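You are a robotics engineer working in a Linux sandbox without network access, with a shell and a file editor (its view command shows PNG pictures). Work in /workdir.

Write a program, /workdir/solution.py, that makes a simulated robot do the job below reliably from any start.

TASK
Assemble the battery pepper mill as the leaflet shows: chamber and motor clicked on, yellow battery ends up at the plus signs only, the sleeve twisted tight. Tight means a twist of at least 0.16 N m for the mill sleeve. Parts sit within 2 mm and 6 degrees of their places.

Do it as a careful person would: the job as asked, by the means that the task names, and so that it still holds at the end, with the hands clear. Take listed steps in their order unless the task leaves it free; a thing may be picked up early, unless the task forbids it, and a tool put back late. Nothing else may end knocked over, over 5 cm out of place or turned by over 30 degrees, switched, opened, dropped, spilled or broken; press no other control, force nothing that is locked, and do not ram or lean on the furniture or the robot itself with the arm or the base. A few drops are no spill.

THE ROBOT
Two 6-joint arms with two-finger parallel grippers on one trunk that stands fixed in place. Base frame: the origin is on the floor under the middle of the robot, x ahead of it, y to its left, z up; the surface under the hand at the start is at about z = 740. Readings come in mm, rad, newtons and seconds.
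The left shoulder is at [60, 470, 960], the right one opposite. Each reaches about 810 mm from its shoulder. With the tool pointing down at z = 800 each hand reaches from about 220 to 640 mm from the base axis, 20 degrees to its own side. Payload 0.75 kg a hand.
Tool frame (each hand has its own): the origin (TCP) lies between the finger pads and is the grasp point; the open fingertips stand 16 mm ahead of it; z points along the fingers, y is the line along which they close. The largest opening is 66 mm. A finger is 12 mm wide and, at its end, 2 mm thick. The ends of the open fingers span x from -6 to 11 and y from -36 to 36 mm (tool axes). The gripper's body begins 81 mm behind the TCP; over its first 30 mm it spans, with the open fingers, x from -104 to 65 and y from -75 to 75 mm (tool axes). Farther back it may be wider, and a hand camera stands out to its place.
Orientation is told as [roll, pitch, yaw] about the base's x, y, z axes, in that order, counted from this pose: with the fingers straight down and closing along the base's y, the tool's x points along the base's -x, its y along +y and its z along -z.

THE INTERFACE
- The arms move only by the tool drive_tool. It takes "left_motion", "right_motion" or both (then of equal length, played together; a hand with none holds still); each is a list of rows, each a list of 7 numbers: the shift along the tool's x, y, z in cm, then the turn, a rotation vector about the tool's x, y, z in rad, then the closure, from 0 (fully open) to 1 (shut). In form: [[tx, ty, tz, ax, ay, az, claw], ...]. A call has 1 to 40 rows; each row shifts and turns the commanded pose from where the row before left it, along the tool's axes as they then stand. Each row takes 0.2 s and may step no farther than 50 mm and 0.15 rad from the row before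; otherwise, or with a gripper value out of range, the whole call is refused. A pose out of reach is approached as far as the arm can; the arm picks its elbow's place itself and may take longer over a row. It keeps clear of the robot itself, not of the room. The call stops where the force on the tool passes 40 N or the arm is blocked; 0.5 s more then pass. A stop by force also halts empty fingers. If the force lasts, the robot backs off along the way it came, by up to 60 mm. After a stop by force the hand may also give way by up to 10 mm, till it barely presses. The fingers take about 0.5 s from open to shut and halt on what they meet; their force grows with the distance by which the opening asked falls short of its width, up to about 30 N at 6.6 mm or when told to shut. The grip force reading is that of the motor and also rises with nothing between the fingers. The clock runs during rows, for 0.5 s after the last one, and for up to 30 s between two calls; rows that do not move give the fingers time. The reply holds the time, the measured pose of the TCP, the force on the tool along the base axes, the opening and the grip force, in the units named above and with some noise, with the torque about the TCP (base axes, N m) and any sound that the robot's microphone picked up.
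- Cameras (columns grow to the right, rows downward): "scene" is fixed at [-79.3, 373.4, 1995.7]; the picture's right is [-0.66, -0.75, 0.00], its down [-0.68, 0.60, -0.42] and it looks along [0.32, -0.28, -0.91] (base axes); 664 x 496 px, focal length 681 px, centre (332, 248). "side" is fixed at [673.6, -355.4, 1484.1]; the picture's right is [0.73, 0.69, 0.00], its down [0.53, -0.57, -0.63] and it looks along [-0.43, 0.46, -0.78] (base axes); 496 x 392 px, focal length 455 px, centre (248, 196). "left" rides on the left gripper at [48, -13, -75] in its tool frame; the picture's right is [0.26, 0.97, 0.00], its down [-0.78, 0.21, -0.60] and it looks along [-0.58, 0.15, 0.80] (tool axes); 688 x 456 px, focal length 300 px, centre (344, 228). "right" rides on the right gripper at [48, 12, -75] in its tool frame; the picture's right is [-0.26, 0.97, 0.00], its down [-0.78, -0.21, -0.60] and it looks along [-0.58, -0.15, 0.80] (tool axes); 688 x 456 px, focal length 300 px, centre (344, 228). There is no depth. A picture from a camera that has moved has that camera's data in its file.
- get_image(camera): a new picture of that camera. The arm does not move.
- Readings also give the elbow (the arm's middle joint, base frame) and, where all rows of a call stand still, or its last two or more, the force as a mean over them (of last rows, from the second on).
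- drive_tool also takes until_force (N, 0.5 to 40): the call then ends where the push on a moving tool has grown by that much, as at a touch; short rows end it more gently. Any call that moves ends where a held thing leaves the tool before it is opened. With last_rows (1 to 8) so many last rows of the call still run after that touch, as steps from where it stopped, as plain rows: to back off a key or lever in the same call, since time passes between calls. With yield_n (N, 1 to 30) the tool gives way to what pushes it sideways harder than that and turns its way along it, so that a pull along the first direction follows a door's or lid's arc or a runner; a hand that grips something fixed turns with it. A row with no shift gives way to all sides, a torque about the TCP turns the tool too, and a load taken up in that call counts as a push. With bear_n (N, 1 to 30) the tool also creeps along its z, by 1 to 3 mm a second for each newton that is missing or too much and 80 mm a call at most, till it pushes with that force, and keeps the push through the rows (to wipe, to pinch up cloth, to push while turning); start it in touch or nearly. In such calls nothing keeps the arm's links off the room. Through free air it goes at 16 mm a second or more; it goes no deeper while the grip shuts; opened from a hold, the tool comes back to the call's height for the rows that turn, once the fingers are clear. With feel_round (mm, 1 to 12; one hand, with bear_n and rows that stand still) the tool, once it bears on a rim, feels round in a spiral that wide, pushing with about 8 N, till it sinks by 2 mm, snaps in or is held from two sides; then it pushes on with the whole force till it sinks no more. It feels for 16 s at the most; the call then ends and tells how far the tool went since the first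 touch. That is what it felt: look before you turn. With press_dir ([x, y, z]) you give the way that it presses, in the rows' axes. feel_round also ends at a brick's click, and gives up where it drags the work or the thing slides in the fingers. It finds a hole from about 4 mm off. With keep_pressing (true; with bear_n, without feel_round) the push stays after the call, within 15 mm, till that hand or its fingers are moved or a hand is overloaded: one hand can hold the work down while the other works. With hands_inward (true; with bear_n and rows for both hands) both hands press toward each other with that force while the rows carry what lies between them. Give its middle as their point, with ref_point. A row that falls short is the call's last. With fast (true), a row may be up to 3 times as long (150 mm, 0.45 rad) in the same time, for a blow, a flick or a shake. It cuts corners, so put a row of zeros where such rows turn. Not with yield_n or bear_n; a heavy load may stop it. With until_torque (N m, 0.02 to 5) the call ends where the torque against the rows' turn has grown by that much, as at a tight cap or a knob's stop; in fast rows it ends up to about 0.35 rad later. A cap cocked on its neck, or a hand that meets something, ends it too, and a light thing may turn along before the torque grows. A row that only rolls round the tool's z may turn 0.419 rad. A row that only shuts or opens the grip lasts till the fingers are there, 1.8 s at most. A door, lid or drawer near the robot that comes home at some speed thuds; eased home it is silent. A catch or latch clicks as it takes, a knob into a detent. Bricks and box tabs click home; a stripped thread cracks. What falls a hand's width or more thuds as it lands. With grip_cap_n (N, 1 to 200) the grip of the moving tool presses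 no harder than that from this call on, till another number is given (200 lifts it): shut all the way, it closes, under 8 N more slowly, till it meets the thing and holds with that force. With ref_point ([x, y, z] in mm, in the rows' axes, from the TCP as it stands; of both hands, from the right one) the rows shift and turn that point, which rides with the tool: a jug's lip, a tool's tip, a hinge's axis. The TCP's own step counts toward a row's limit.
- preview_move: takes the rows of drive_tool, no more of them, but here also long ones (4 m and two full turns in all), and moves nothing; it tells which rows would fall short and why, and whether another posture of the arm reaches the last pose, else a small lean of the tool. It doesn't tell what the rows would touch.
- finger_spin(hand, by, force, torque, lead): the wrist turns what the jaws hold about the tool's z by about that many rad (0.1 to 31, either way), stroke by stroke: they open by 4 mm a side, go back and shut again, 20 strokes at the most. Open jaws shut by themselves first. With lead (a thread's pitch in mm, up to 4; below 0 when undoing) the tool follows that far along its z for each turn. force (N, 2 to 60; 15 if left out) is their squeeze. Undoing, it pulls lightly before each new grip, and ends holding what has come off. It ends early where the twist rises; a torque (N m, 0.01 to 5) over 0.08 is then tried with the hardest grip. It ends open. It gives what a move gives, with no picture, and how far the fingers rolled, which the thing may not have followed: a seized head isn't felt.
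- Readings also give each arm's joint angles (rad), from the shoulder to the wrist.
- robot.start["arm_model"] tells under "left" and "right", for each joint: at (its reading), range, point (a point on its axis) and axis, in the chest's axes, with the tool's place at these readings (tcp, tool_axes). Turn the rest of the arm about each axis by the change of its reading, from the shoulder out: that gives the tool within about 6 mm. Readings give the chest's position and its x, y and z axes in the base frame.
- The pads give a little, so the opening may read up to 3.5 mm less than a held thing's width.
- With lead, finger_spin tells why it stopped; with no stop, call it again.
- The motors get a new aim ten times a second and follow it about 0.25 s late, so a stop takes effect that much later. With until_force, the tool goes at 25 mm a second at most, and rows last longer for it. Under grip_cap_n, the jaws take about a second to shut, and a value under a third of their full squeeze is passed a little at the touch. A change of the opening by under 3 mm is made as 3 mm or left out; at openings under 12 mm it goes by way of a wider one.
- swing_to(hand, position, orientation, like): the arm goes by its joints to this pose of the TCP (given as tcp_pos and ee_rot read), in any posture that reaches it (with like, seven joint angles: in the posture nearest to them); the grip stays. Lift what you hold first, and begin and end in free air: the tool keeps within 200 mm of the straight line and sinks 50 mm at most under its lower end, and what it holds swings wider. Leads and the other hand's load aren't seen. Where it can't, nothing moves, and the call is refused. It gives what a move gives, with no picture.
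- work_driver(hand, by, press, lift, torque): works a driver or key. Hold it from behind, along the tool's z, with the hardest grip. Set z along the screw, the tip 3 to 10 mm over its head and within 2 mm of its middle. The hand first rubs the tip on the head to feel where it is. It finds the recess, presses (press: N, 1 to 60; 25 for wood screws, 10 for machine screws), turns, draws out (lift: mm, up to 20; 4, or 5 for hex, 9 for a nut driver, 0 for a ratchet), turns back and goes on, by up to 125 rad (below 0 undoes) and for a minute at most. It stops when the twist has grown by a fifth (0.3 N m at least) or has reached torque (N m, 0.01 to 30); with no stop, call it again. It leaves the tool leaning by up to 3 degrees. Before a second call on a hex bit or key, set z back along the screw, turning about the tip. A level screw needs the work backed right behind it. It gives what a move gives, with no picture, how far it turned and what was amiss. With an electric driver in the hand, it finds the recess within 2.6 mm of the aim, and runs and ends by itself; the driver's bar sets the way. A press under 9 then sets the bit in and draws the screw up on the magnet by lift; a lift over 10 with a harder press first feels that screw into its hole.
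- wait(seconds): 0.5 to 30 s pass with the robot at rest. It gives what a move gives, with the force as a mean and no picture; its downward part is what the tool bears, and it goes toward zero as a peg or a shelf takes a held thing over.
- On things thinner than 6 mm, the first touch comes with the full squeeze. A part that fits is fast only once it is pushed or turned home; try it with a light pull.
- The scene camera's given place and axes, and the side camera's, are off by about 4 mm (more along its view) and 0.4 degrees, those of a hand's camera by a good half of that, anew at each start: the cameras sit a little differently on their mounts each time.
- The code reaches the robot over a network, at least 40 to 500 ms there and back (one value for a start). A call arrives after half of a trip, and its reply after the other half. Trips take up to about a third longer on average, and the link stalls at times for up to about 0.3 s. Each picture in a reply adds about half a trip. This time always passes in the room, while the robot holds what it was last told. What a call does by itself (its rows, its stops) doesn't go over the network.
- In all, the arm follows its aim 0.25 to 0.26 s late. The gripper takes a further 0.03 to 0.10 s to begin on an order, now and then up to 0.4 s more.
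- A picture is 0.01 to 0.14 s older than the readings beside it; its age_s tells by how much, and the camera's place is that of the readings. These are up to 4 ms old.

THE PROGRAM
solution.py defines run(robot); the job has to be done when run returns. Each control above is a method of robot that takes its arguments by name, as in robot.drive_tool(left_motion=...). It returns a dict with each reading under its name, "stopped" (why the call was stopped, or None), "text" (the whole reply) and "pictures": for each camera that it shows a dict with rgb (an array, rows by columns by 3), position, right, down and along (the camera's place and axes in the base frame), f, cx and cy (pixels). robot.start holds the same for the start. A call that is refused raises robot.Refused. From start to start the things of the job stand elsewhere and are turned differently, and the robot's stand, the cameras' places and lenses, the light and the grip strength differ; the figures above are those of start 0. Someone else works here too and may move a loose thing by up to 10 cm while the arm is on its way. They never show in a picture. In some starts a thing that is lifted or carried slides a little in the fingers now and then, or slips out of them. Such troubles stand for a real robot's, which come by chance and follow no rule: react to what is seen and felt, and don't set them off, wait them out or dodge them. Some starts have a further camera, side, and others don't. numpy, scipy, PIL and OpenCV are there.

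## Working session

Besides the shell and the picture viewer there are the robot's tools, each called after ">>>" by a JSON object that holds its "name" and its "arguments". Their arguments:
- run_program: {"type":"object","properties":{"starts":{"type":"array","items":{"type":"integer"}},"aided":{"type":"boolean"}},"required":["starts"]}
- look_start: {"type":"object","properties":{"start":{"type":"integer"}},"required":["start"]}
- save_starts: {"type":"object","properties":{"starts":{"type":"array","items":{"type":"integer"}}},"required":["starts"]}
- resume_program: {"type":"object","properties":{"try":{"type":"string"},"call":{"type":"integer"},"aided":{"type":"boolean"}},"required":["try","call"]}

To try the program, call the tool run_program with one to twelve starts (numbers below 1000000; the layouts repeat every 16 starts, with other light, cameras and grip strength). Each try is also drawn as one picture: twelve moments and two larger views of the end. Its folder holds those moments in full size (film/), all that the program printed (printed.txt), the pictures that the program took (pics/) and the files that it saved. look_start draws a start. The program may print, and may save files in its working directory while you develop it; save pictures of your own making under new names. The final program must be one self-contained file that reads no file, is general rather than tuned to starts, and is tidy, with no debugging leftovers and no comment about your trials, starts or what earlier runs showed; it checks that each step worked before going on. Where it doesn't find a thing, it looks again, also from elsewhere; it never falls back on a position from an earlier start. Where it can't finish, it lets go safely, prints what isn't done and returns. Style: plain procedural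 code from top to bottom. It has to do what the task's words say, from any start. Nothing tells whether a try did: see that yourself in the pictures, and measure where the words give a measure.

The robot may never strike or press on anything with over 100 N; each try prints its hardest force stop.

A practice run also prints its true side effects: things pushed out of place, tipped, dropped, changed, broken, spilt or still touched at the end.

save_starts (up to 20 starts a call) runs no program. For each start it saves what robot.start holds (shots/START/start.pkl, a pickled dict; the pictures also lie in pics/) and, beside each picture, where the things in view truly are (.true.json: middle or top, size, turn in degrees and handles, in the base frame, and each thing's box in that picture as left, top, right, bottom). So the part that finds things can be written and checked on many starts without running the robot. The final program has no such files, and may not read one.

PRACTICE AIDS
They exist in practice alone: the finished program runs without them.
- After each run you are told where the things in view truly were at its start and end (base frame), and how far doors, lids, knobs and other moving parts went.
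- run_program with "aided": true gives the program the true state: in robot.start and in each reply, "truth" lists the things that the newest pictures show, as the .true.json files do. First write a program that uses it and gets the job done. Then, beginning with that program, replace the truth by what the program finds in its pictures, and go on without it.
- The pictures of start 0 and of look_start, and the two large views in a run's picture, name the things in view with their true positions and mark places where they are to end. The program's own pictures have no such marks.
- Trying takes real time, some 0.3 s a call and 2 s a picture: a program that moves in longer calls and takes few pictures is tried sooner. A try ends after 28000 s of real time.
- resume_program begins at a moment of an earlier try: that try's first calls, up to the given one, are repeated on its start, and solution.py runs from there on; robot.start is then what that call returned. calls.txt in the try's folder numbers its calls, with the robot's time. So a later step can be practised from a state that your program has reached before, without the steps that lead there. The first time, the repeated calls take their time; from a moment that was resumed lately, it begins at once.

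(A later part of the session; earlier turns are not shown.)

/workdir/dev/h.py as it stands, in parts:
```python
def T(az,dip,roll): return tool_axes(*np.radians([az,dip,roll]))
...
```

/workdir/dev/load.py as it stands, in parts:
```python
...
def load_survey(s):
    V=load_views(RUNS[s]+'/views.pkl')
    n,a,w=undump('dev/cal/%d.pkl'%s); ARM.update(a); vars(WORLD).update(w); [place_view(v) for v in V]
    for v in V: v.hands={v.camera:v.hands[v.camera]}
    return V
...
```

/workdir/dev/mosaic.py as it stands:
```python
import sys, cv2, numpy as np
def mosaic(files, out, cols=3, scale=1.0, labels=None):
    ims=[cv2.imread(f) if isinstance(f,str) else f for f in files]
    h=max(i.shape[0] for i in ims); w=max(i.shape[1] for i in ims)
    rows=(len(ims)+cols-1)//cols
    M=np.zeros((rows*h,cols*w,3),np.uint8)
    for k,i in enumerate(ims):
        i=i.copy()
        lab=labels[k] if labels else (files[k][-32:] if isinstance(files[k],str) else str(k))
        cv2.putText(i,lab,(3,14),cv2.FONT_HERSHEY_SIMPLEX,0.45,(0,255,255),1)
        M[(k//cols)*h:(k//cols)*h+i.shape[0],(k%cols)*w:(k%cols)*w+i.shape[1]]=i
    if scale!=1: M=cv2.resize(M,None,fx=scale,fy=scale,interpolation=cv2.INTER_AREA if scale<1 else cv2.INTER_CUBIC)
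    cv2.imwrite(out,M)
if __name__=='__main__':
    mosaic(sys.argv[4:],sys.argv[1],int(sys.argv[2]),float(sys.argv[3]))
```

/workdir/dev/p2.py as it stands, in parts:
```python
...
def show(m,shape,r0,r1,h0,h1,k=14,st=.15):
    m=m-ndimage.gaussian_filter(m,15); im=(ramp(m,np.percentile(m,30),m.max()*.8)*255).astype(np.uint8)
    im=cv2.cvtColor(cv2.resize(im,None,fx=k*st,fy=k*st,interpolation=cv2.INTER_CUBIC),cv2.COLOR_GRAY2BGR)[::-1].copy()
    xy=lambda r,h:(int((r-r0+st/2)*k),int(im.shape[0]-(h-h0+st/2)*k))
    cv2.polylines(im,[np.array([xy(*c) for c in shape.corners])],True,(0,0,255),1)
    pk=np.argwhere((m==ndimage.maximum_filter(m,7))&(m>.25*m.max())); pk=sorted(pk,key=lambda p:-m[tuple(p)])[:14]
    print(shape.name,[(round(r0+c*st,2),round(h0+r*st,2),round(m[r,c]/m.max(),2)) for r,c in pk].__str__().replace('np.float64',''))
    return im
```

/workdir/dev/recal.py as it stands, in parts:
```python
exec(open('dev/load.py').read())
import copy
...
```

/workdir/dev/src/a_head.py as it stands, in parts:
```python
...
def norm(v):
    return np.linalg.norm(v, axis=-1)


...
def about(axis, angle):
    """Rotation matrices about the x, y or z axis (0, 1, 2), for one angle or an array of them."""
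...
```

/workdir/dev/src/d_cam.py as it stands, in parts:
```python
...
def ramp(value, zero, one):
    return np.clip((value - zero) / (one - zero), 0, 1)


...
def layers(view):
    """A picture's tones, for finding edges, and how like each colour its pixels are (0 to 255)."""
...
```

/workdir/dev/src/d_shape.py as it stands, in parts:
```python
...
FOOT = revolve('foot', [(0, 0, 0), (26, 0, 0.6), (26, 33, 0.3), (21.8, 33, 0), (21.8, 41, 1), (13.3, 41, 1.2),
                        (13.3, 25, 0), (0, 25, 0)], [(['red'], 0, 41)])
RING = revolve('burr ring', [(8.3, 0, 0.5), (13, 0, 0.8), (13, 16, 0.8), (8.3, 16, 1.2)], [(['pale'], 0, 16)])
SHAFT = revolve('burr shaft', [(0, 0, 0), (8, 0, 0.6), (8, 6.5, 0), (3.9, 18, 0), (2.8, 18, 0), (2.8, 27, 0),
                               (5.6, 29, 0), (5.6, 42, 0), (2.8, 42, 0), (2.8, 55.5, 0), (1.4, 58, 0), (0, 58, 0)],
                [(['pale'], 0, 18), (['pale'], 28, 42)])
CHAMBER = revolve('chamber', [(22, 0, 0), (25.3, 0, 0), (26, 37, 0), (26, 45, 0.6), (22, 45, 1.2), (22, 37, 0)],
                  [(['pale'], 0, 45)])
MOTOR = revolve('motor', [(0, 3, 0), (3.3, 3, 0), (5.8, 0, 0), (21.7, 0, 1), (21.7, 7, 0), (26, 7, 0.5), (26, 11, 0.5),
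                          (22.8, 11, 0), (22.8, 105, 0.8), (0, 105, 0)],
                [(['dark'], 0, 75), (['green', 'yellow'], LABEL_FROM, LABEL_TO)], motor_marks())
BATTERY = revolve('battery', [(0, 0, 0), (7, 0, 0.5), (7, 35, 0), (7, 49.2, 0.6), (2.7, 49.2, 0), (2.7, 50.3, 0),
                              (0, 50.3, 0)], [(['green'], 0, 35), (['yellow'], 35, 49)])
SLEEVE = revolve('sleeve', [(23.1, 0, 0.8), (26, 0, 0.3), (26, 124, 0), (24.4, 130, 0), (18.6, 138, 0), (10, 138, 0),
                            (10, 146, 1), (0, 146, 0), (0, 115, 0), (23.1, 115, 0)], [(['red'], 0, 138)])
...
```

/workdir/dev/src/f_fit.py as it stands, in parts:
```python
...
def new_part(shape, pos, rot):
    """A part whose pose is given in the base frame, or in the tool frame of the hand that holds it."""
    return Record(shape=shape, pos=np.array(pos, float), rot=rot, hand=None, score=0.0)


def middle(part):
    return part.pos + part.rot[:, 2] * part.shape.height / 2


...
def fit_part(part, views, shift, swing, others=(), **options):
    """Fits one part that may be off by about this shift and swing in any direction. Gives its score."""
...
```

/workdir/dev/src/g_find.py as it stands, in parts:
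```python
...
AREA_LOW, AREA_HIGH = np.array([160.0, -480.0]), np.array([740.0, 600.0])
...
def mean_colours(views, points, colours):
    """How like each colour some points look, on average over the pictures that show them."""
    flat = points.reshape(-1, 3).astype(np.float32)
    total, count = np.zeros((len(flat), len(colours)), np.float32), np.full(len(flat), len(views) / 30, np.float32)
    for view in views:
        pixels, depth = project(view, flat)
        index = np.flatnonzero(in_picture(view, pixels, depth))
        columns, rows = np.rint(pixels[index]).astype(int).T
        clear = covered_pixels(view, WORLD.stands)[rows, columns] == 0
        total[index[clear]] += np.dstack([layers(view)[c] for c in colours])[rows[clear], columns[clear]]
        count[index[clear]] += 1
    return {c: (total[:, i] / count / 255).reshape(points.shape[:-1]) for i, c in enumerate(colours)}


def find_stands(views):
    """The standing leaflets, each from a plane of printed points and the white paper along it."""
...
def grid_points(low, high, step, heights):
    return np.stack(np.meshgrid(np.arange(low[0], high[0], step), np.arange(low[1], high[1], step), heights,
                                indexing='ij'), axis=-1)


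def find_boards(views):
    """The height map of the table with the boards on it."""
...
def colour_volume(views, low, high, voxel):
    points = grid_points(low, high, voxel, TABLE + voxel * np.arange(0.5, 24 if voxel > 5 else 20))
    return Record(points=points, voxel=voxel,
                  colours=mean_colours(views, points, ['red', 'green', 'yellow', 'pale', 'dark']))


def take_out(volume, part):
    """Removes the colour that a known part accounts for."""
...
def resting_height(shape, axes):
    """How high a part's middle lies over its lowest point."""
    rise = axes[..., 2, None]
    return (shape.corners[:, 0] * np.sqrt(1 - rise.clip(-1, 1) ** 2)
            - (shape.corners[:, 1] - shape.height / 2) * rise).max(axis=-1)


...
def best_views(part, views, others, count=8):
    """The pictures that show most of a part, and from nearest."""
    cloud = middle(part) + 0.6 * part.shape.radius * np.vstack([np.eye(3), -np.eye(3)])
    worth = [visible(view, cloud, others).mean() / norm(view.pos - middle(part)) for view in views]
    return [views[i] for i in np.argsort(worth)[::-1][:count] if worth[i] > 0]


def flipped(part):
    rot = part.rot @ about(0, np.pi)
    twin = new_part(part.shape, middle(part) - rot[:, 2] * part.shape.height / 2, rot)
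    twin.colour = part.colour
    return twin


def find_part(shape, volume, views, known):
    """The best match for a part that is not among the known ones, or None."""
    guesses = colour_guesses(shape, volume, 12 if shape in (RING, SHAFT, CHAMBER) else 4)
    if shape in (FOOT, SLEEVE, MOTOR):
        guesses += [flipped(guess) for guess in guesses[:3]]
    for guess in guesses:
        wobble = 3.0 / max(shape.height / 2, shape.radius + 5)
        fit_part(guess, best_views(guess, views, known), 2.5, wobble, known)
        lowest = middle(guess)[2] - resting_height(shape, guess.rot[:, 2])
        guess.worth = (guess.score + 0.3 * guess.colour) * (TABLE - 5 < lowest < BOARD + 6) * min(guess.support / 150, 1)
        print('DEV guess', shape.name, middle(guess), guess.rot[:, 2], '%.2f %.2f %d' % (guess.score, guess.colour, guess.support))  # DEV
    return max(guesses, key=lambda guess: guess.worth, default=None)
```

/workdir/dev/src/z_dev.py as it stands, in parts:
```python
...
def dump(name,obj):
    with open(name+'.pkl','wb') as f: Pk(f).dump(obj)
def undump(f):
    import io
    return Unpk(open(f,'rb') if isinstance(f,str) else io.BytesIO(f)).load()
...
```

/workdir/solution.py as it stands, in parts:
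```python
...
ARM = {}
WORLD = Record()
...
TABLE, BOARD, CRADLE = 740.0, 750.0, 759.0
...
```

```bash
cd /workdir; python3 - <<'E'
f='dev/src/g_find.py'; s=open(f).read()
a=s.index("def flipped")
s=s[:a]+'''def flipped(part):
    rot = part.rot @ about(0, np.pi)
    return new_part(part.shape, middle(part) - rot[:, 2] * part.shape.height / 2, rot)


def lowest_height(part):
    return middle(part)[2] - resting_height(part.shape, part.rot[:, 2])


def candidates(shape, volume, views, known):
    """Matches for a part that is not among the known ones, the likeliest first."""
    found = []
    for guess in colour_guesses(shape, volume, 12 if shape in (RING, SHAFT, CHAMBER) else 4):
        near, swing = best_views(guess, views, known), 3.0 / max(shape.height / 2, shape.radius + 5)
        if not near:
            continue
        fit_part(guess, near, 2.5, swing, known)
        twins = [guess]
        if guess.score > 0.15 and shape is not BATTERY:
            twins.append(flipped(guess))
            for twin in twins:
                fit_part(twin, near, 2.5, swing, known)
        part = max(twins, key=lambda twin: twin.score * twin.support ** 0.5)
        part.worth = part.score * min(part.support / 150, 1) + 0.2 * guess.colour
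        print('DEV guess', shape.name, middle(part), part.rot[:, 2], '%.2f %.2f %d' % (part.score, guess.colour, part.support), [(round(t.score, 2), t.support) for t in twins])  # DEV
        if TABLE - 4 < lowest_height(part) < BOARD + 4:
            found.append(part)
    return sorted(found, key=lambda part: -part.worth)


'''
open(f,'w').write(s)
E
cat > dev/d1.py <<'E'
exec(open('dev/load.py').read())
LOG=[]
def print(*a): LOG.append(' '.join(str(x) for x in a).replace('np.float64','').replace('np.int64','').replace('np.float32',''))
for s in map(int,sys.argv[1:]):
    V=load_survey(s); TP=undump('dev/cal/w%d.pkl'%s)[0]; t=time.time(); off=np.median([middle(p)-p.true for p in TP if p.score>.3],0)
    find_stands(V); find_boards(V); vols=[colour_volume(V,AREA_LOW,AREA_HIGH,x) for x in (3.5,7)]; t1=time.time()-t
    known=[]; out='L%d st%d t%.0f '%(s,len(WORLD.stands),t1); bad=[]
    for k in [SLEEVE,FOOT,MOTOR]+[BATTERY]*4+[RING,CHAMBER,SHAFT]:
        LOG.clear(); C=candidates(k,vols[k in (SLEEVE,FOOT,MOTOR)],V,known); T=[p.true+off for p in TP if p.shape is k]
        if not C: out+=k.name+' NONE '; bad+=LOG[:5]; continue
        P=C[0]; [take_out(v,P) for v in vols]; known.append(P); err=lambda P:min(norm(middle(P)-x) for x in T); e=err(P)
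        out+='|%s %.0f %.2f/%.2f %.0f'%(k.name[-3:],e,P.worth,max([c.worth for c in C if err(c)>10],default=0),np.degrees(np.arccos(P.rot[2,2])))
        if e>6: bad+=[l for l in LOG][:0]+['%s true %s nearest guess %s'%(k.name,T[0].round(),[(round(err(c)),round(c.worth,2)) for c in sorted(C,key=err)[:2]]), 'took %s'%middle(P).round()]
    builtins.print(out,'t%.0f'%(time.time()-t),flush=True); [builtins.print('    ',l) for l in bad]
    dump('dev/cal/f%d'%s,(known,WORLD.floor,WORLD.stands))
E
export OMP_NUM_THREADS=1; python3 dev/d1.py 0 1 2 3 4 5 6 7 > /tmp/a.txt & python3 dev/d1.py 8 9 10 11 12 13 14 15 > /tmp/b.txt; wait; cat /tmp/a.txt /tmp/b.txt | sed 's/np.float..//g'
```

```text
L0 st2 t4 |eve 1 0.65/0.63 90|oot 1 0.80/0.00 1|tor 0 0.61/0.08 91|ery 0 0.67/0.00 90|ery 1 0.63/0.00 89|ery 0 0.63/0.00 88|ery 0 0.62/0.19 89|ing 1 0.80/0.35 179|ber 1 0.72/0.29 0|aft 1 0.51/0.34 0 t14
L1 st2 t4 |eve 1 0.70/0.58 90|oot 1 0.83/0.00 0|tor 1 0.59/0.13 91|ery 1 0.59/0.00 90|ery 1 0.56/0.00 90|ery 1 0.56/0.00 90|ery 1 0.53/0.12 89|ing 0 0.74/0.44 180|ber 1 0.71/0.25 0|aft 1 0.51/0.22 0 t13
L2 st1 t4 |eve 2 0.69/0.54 90|oot 2 0.84/0.00 1|tor 2 0.57/0.12 91|ery 1 0.62/0.00 89|ery 2 0.62/0.00 89|ery 1 0.60/0.00 90|ery 1 0.55/0.18 89|ing 4 0.84/0.39 179|ber 3 0.72/0.38 0|aft 608 0.33/0.33 94 t12
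     burr shaft true [358. 170. 778.] nearest guess [(80, (0.12)), (93, (0.2))]
     took [ 523. -415.  751.]
L3 st2 t4 |eve 2 0.70/0.59 99|oot 2 0.83/0.00 1|tor 3 0.62/0.10 92|ery 0 0.57/0.00 89|ery 1 0.54/0.00 90|ery 1 0.54/0.00 90|ery 1 0.53/0.21 89|ing 1 0.76/0.31 179|ber 1 0.77/0.35 0|aft 2 0.56/0.18 0 t12
L4 st1 t4 |eve 0 0.55/0.14 89|oot 1 0.80/0.35 1|tor 2 0.47/0.09 95|ery 1 0.49/0.00 89|ery 0 0.48/0.00 89|ery 1 0.47/0.32 88|ery 0 0.48/0.33 89|ing 1 0.74/0.38 180|ber 1 0.65/0.25 0|aft 1 0.53/0.23 1 t14
L5 st1 t4 |eve 21 0.43/0.43 91|oot 1 0.76/0.00 0|tor 2 0.49/0.14 91|ery 1 0.63/0.00 89|ery 1 0.59/0.00 89|ery 1 0.58/0.00 89|ery 0 0.56/0.19 90|ing 1 0.70/0.41 177|ber 2 0.56/0.23 12|aft 1 0.44/0.23 1 t13
     sleeve true [ 527. -157.  776.] nearest guess [(16, (0.15)), (21, (0.43))]
     took [ 513. -141.  775.]
L6 st1 t4 |eve 2 0.67/0.56 90|oot 1 0.81/0.00 1|tor 3 0.55/0.17 98|ery 2 0.61/0.00 90|ery 1 0.60/0.00 90|ery 2 0.58/0.00 91|ery 1 0.57/0.34 89|ing 4 0.76/0.35 32|ber 3 0.66/0.26 0|aft 2 0.53/0.28 0 t13
L7 st1 t4 |eve 3 0.59/0.46 91|oot 1 0.83/0.00 0|tor 4 0.31/0.17 87|ery 2 0.70/0.00 89|ery 1 0.70/0.00 90|ery 1 0.69/0.00 89|ery 0 0.64/0.18 90|ing 1 0.81/0.26 153|ber 2 0.65/0.29 20|aft 1 0.48/0.18 0 t12
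L8 st1 t4 |eve 2 0.61/0.27 90|oot 1 0.83/0.00 1|tor 14 0.12/0.12 86|ery 1 0.59/0.00 89|ery 0 0.58/0.00 91|ery 1 0.56/0.00 90|ery 0 0.55/0.11 89|ing 138 0.33/0.33 85|ber 1 0.78/0.32 13|aft 392 0.19/0.19 85 t12
     motor true [509. 328. 770.] nearest guess [(14, (0.12)), (607, (0.08))]
     took [523. 330. 770.]
     burr ring true [402. 251. 758.] nearest guess [(100, (0.3)), (107, (0.28))]
     took [538. 231. 765.]
     burr shaft true [261. 199. 769.] nearest guess [(210, (0.14)), (211, (0.11))]
     took [ 320. -188.  750.]
L9 st1 t4 |eve 1 0.63/0.38 89|oot 1 0.77/0.00 1|tor 5 0.48/0.14 98|ery 1 0.69/0.00 89|ery 1 0.68/0.00 90|ery 1 0.68/0.25 89|ery 0 0.66/0.13 89|ing 3 0.74/0.25 179|ber 3 0.65/0.25 0|aft 2 0.53/0.28 1 t12
L10 st2 t4 |eve 16 0.55/0.55 89|oot 2 0.82/0.24 0|tor 742 0.16/0.16 84|ery 1 0.55/0.00 89|ery 0 0.51/0.00 90|ery 1 0.51/0.23 87|ery 1 0.47/0.24 90|ing 2 0.82/0.31 1|ber 3 0.68/0.40 0|aft 2 0.59/0.31 0 t12
     sleeve true [400. -53. 776.] nearest guess [(11, (0.35)), (16, (0.55))]
     took [416. -49. 775.]
     motor true [371. 435. 772.] nearest guess [(650, (0.08)), (672, (0.06))]
     took [ 184. -282.  769.]
L11 st1 t4 |eve 1 0.59/0.53 90|oot 1 0.79/0.00 1|tor 831 0.12/0.12 92|ery 1 0.56/0.00 89|ery 0 0.54/0.00 89|ery 1 0.52/0.00 89|ery 1 0.49/0.34 90|ing 0 0.78/0.34 2|ber 1 0.68/0.30 0|aft 356 0.17/0.17 94 t12
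     motor true [475. 430. 774.] nearest guess [(688, (0.11)), (758, (0.09))]
     took [ 572. -396.  766.]
     burr shaft true [371. 183. 769.] nearest guess [(356, (0.17)), (358, (0.16))]
     took [ 308. -167.  752.]
L12 st1 t4 |eve 2 0.59/0.23 90|oot 2 0.83/0.00 1|tor 11 0.16/0.16 97|ery 1 0.69/0.00 89|ery 2 0.69/0.00 90|ery 1 0.68/0.00 89|ery 1 0.64/0.37 90|ing 4 0.90/0.31 177|ber 3 0.68/0.31 1|aft 4 0.56/0.37 87 t13
     motor true [480.   7. 764.] nearest guess [(11, (0.16)), (385, (0.08))]
     took [479.   3. 774.]
L13 st1 t4 |eve 12 0.10/0.10 85|oot 2 0.83/0.23 1|tor 2 0.56/0.09 92|ery 3 0.56/0.00 89|ery 4 0.56/0.00 89|ery 5 0.53/0.00 89|ery 3 0.49/0.21 89|ing 4 0.86/0.22 148|ber 3 0.72/0.30 0|aft 680 0.26/0.26 89 t12
     sleeve true [ 527. -142.  776.] nearest guess [(12, (0.1)), (77, (0.06))]
     took [ 536. -147.  780.]
     burr shaft true [329. 214. 769.] nearest guess [(164, (0.17)), (167, (0.17))]
     took [ 576. -418.  748.]
L14 st1 t4 |eve 4 0.57/0.21 90|oot 1 0.82/0.00 1|tor 492 0.10/0.10 83|ery 3 0.64/0.00 90|ery 4 0.62/0.00 89|ery 3 0.61/0.22 89|ery 2 0.59/0.12 89|ing 4 0.80/0.32 179|ber 736 0.32/0.32 98|aft 2 0.53/0.36 1 t13
     motor true [329.  88. 764.] nearest guess [(129, (0.09)), (492, (0.1))]
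     took [ 229. -394.  772.]
     chamber true [463. 303. 772.] nearest guess [(3, (0.25)), (5, (0.28))]
     took [ 762. -370.  778.]
L15 st1 t4 |eve 1 0.60/0.14 0|oot 1 0.82/0.00 1|tor 1 0.64/0.12 91|ery 1 0.63/0.00 90|ery 0 0.60/0.00 90|ery 1 0.60/0.00 90|ery 1 0.58/0.23 90|ing 2 0.90/0.35 150|ber 1 0.74/0.23 0|aft 1 0.46/0.29 0 t13
```

```bash
cd /workdir; cat > /tmp/t.py <<'E'
exec(open('dev/load.py').read())
ims=[]
for s in (8,11,14,13):
    V=load_survey(s); TP=undump('dev/cal/w%d.pkl'%s)[0]; find_stands(V); find_boards(V); vol=colour_volume(V,AREA_LOW,AREA_HIGH,3.5)
    c=vol.colours
    for im in (np.dstack([c['dark'][:,:,5:10].mean(2),np.maximum(c['green'],c['yellow'])[:,:,2:14].max(2),c['red'][:,:,5:12].mean(2)]),np.dstack([c['pale'][:,:,k].max(2) for k in (slice(1,4),slice(4,8),slice(9,15))])):
        im=cv2.resize((im*255).clip(0,255).astype(np.uint8),None,fx=2,fy=2,interpolation=cv2.INTER_NEAREST)
        for p in TP:
            if p.shape is not BATTERY: x,y=(p.true[:2]-AREA_LOW)/1.75; cv2.circle(im,(int(y),int(x)),18,(255,255,255),1); cv2.putText(im,p.shape.name[-4:],(int(y)+18,int(x)),0,.35,(255,255,255))
        ims.append(im[::1,::1])
mosaic(ims,'/tmp/m.png',2)
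E
python3 /tmp/t.py
```

```text
(no output)
```

View /tmp/m.png

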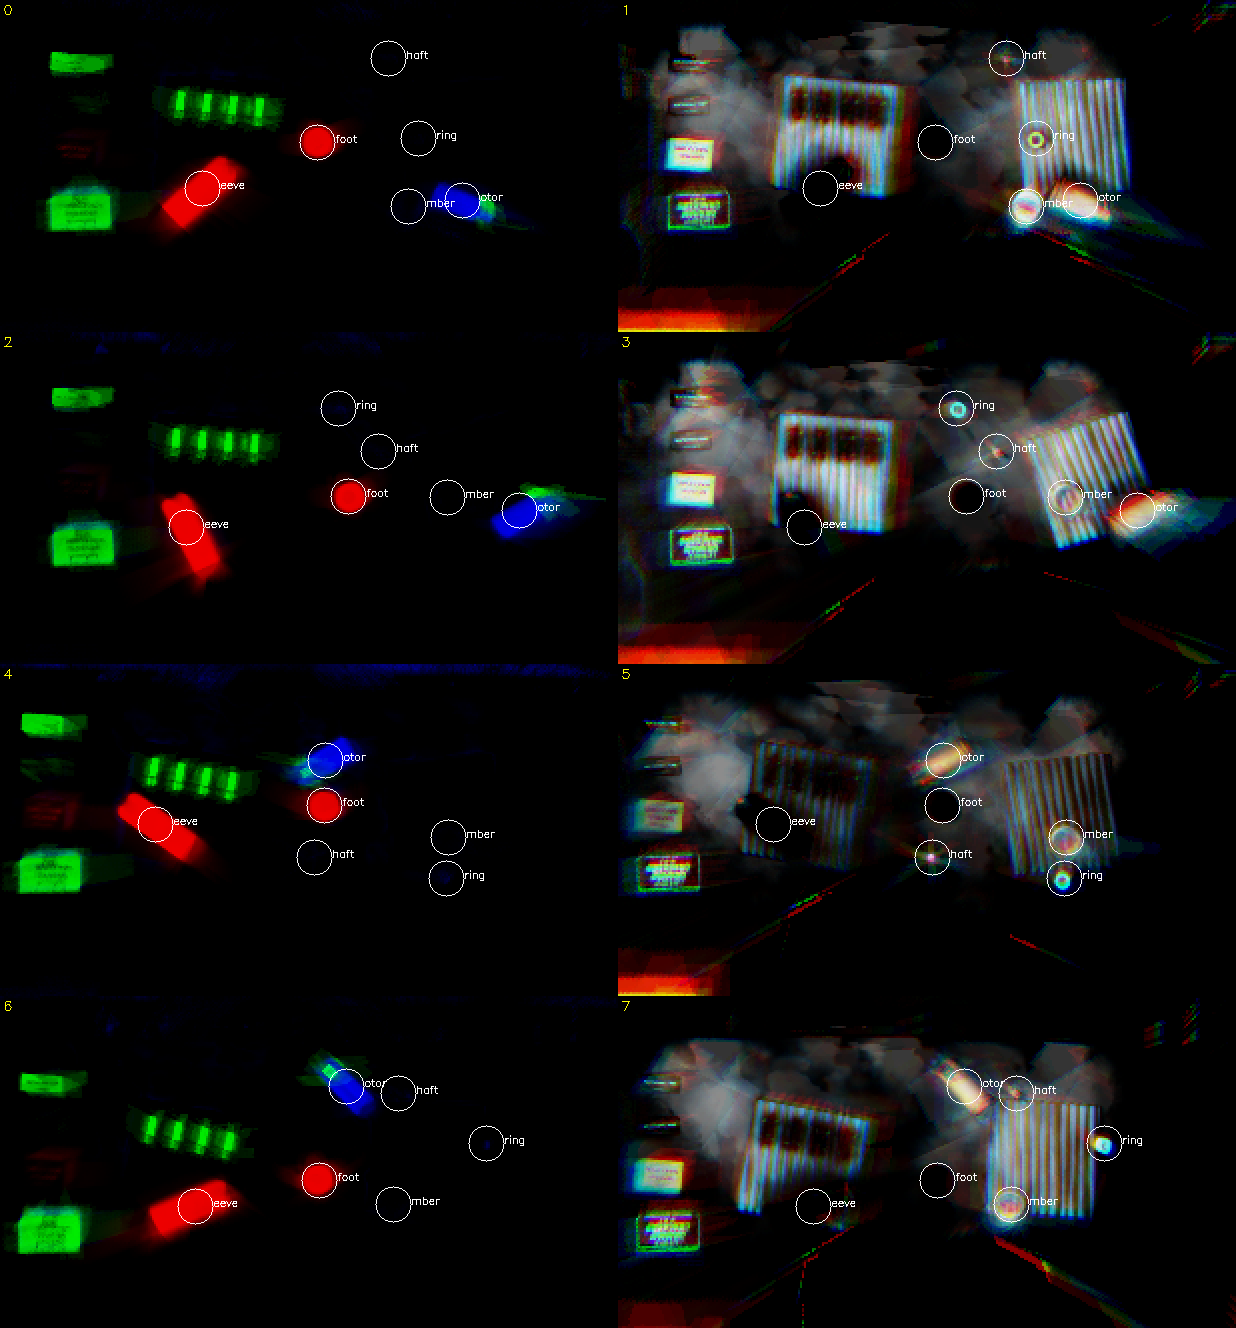

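```bash
cd /workdir; cat > /tmp/t.py <<'E'
exec(open('dev/load.py').read())
ims=[]
for s in (8,11,2,13):
    V=load_survey(s); TP=undump('dev/cal/w%d.pkl'%s)[0]; find_stands(V)
    for v in V:
        L=layers(v); image=cv2.GaussianBlur(v.rgb,(0,0),0.7)/ARM[v.camera].white.astype(np.float32); r,g,b=cv2.split(np.log(image+.06))
        cool=cv2.GaussianBlur(b-r,(0,0),1); L['cool']=(255*ramp(cv2.morphologyEx(cool,cv2.MORPH_TOPHAT,np.ones((25,25))),.07,.2)*ramp(np.abs(cool),.45,.25)).astype(np.uint8)
        t=L['tone'].astype(np.float32); e=np.sqrt((cv2.Sobel(t,-1,1,0)**2+cv2.Sobel(t,-1,0,1)**2).sum(2))/8; L['edge']=(255*ramp(cv2.GaussianBlur(cv2.dilate(e,np.ones((3,3))),(0,0),1.5),4,14)).astype(np.uint8)
    c=mean_colours(V,grid_points(AREA_LOW,AREA_HIGH,3.5,TABLE+3.5*np.arange(.5,20)),['cool','edge'])
    for im in [np.dstack([c[n][:,:,k].max(2) for k in (slice(1,4),slice(4,8),slice(9,15))]) for n in c]:
        im=cv2.resize((im*255).clip(0,255).astype(np.uint8),None,fx=2,fy=2,interpolation=cv2.INTER_NEAREST)
        for p in TP:
            if p.shape in (RING,SHAFT,CHAMBER): x,y=(p.true[:2]-AREA_LOW)/1.75; cv2.putText(im,p.shape.name[-4:],(int(y)+18,int(x)),0,.35,(255,255,255))
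        ims.append(im[::1,::1])
mosaic(ims,'/tmp/m.png',2)
E
python3 /tmp/t.py
```

```text
(no output)
```

View /tmp/m.png

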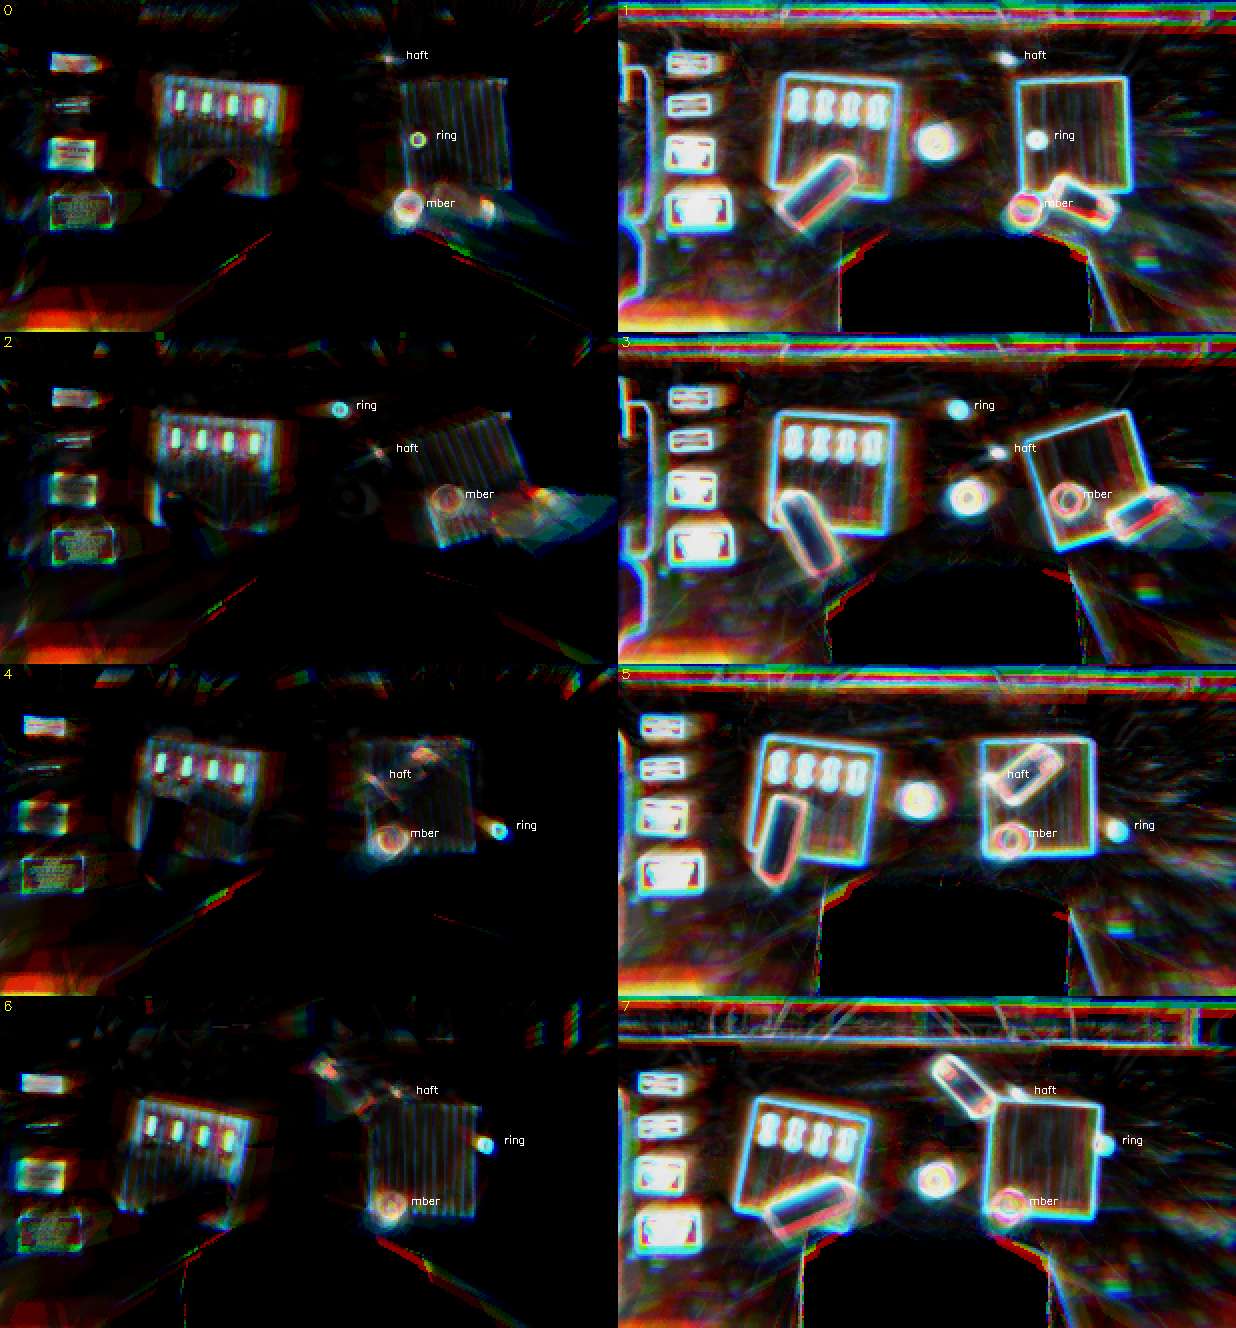

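```bash
cd /workdir; ls; ls dev dev/src; wc -l dev/src/*.py
```

```text
dev
pics
runs
shots
solution.py
start0
dev:
ba2.py
ba3.py
base0.py
base1.py
build.py
cal
d1.py
e1.py
e2.py
e3.py
e4.py
e5.py
e6.py
extra6.txt
fitcal.py
h.py
hough.py
kin.py
load.py
m1.png
m2.png
mosaic.py
p1.py
p2.py
recal.py
sfm.py
sfm_004_start0_left.pkl
sfm_004_start0_right.pkl
sfm_004_start6_left.pkl
sfm_004_start6_right.pkl
src
survey_design.py

dev/src:
a_head.py
b_kin.py
c_move.py
d_cam.py
d_shape.py
e_cal.py
f_fit.py
g_find.py
h_plan.py
i_look.py
j_grip.py
z_dev.py
   92 dev/src/a_head.py
   90 dev/src/b_kin.py
  127 dev/src/c_move.py
  105 dev/src/d_cam.py
  149 dev/src/d_shape.py
  148 dev/src/e_cal.py
  205 dev/src/f_fit.py
  203 dev/src/g_find.py
  155 dev/src/h_plan.py
   77 dev/src/i_look.py
   97 dev/src/j_grip.py
   50 dev/src/z_dev.py
 1498 total
```

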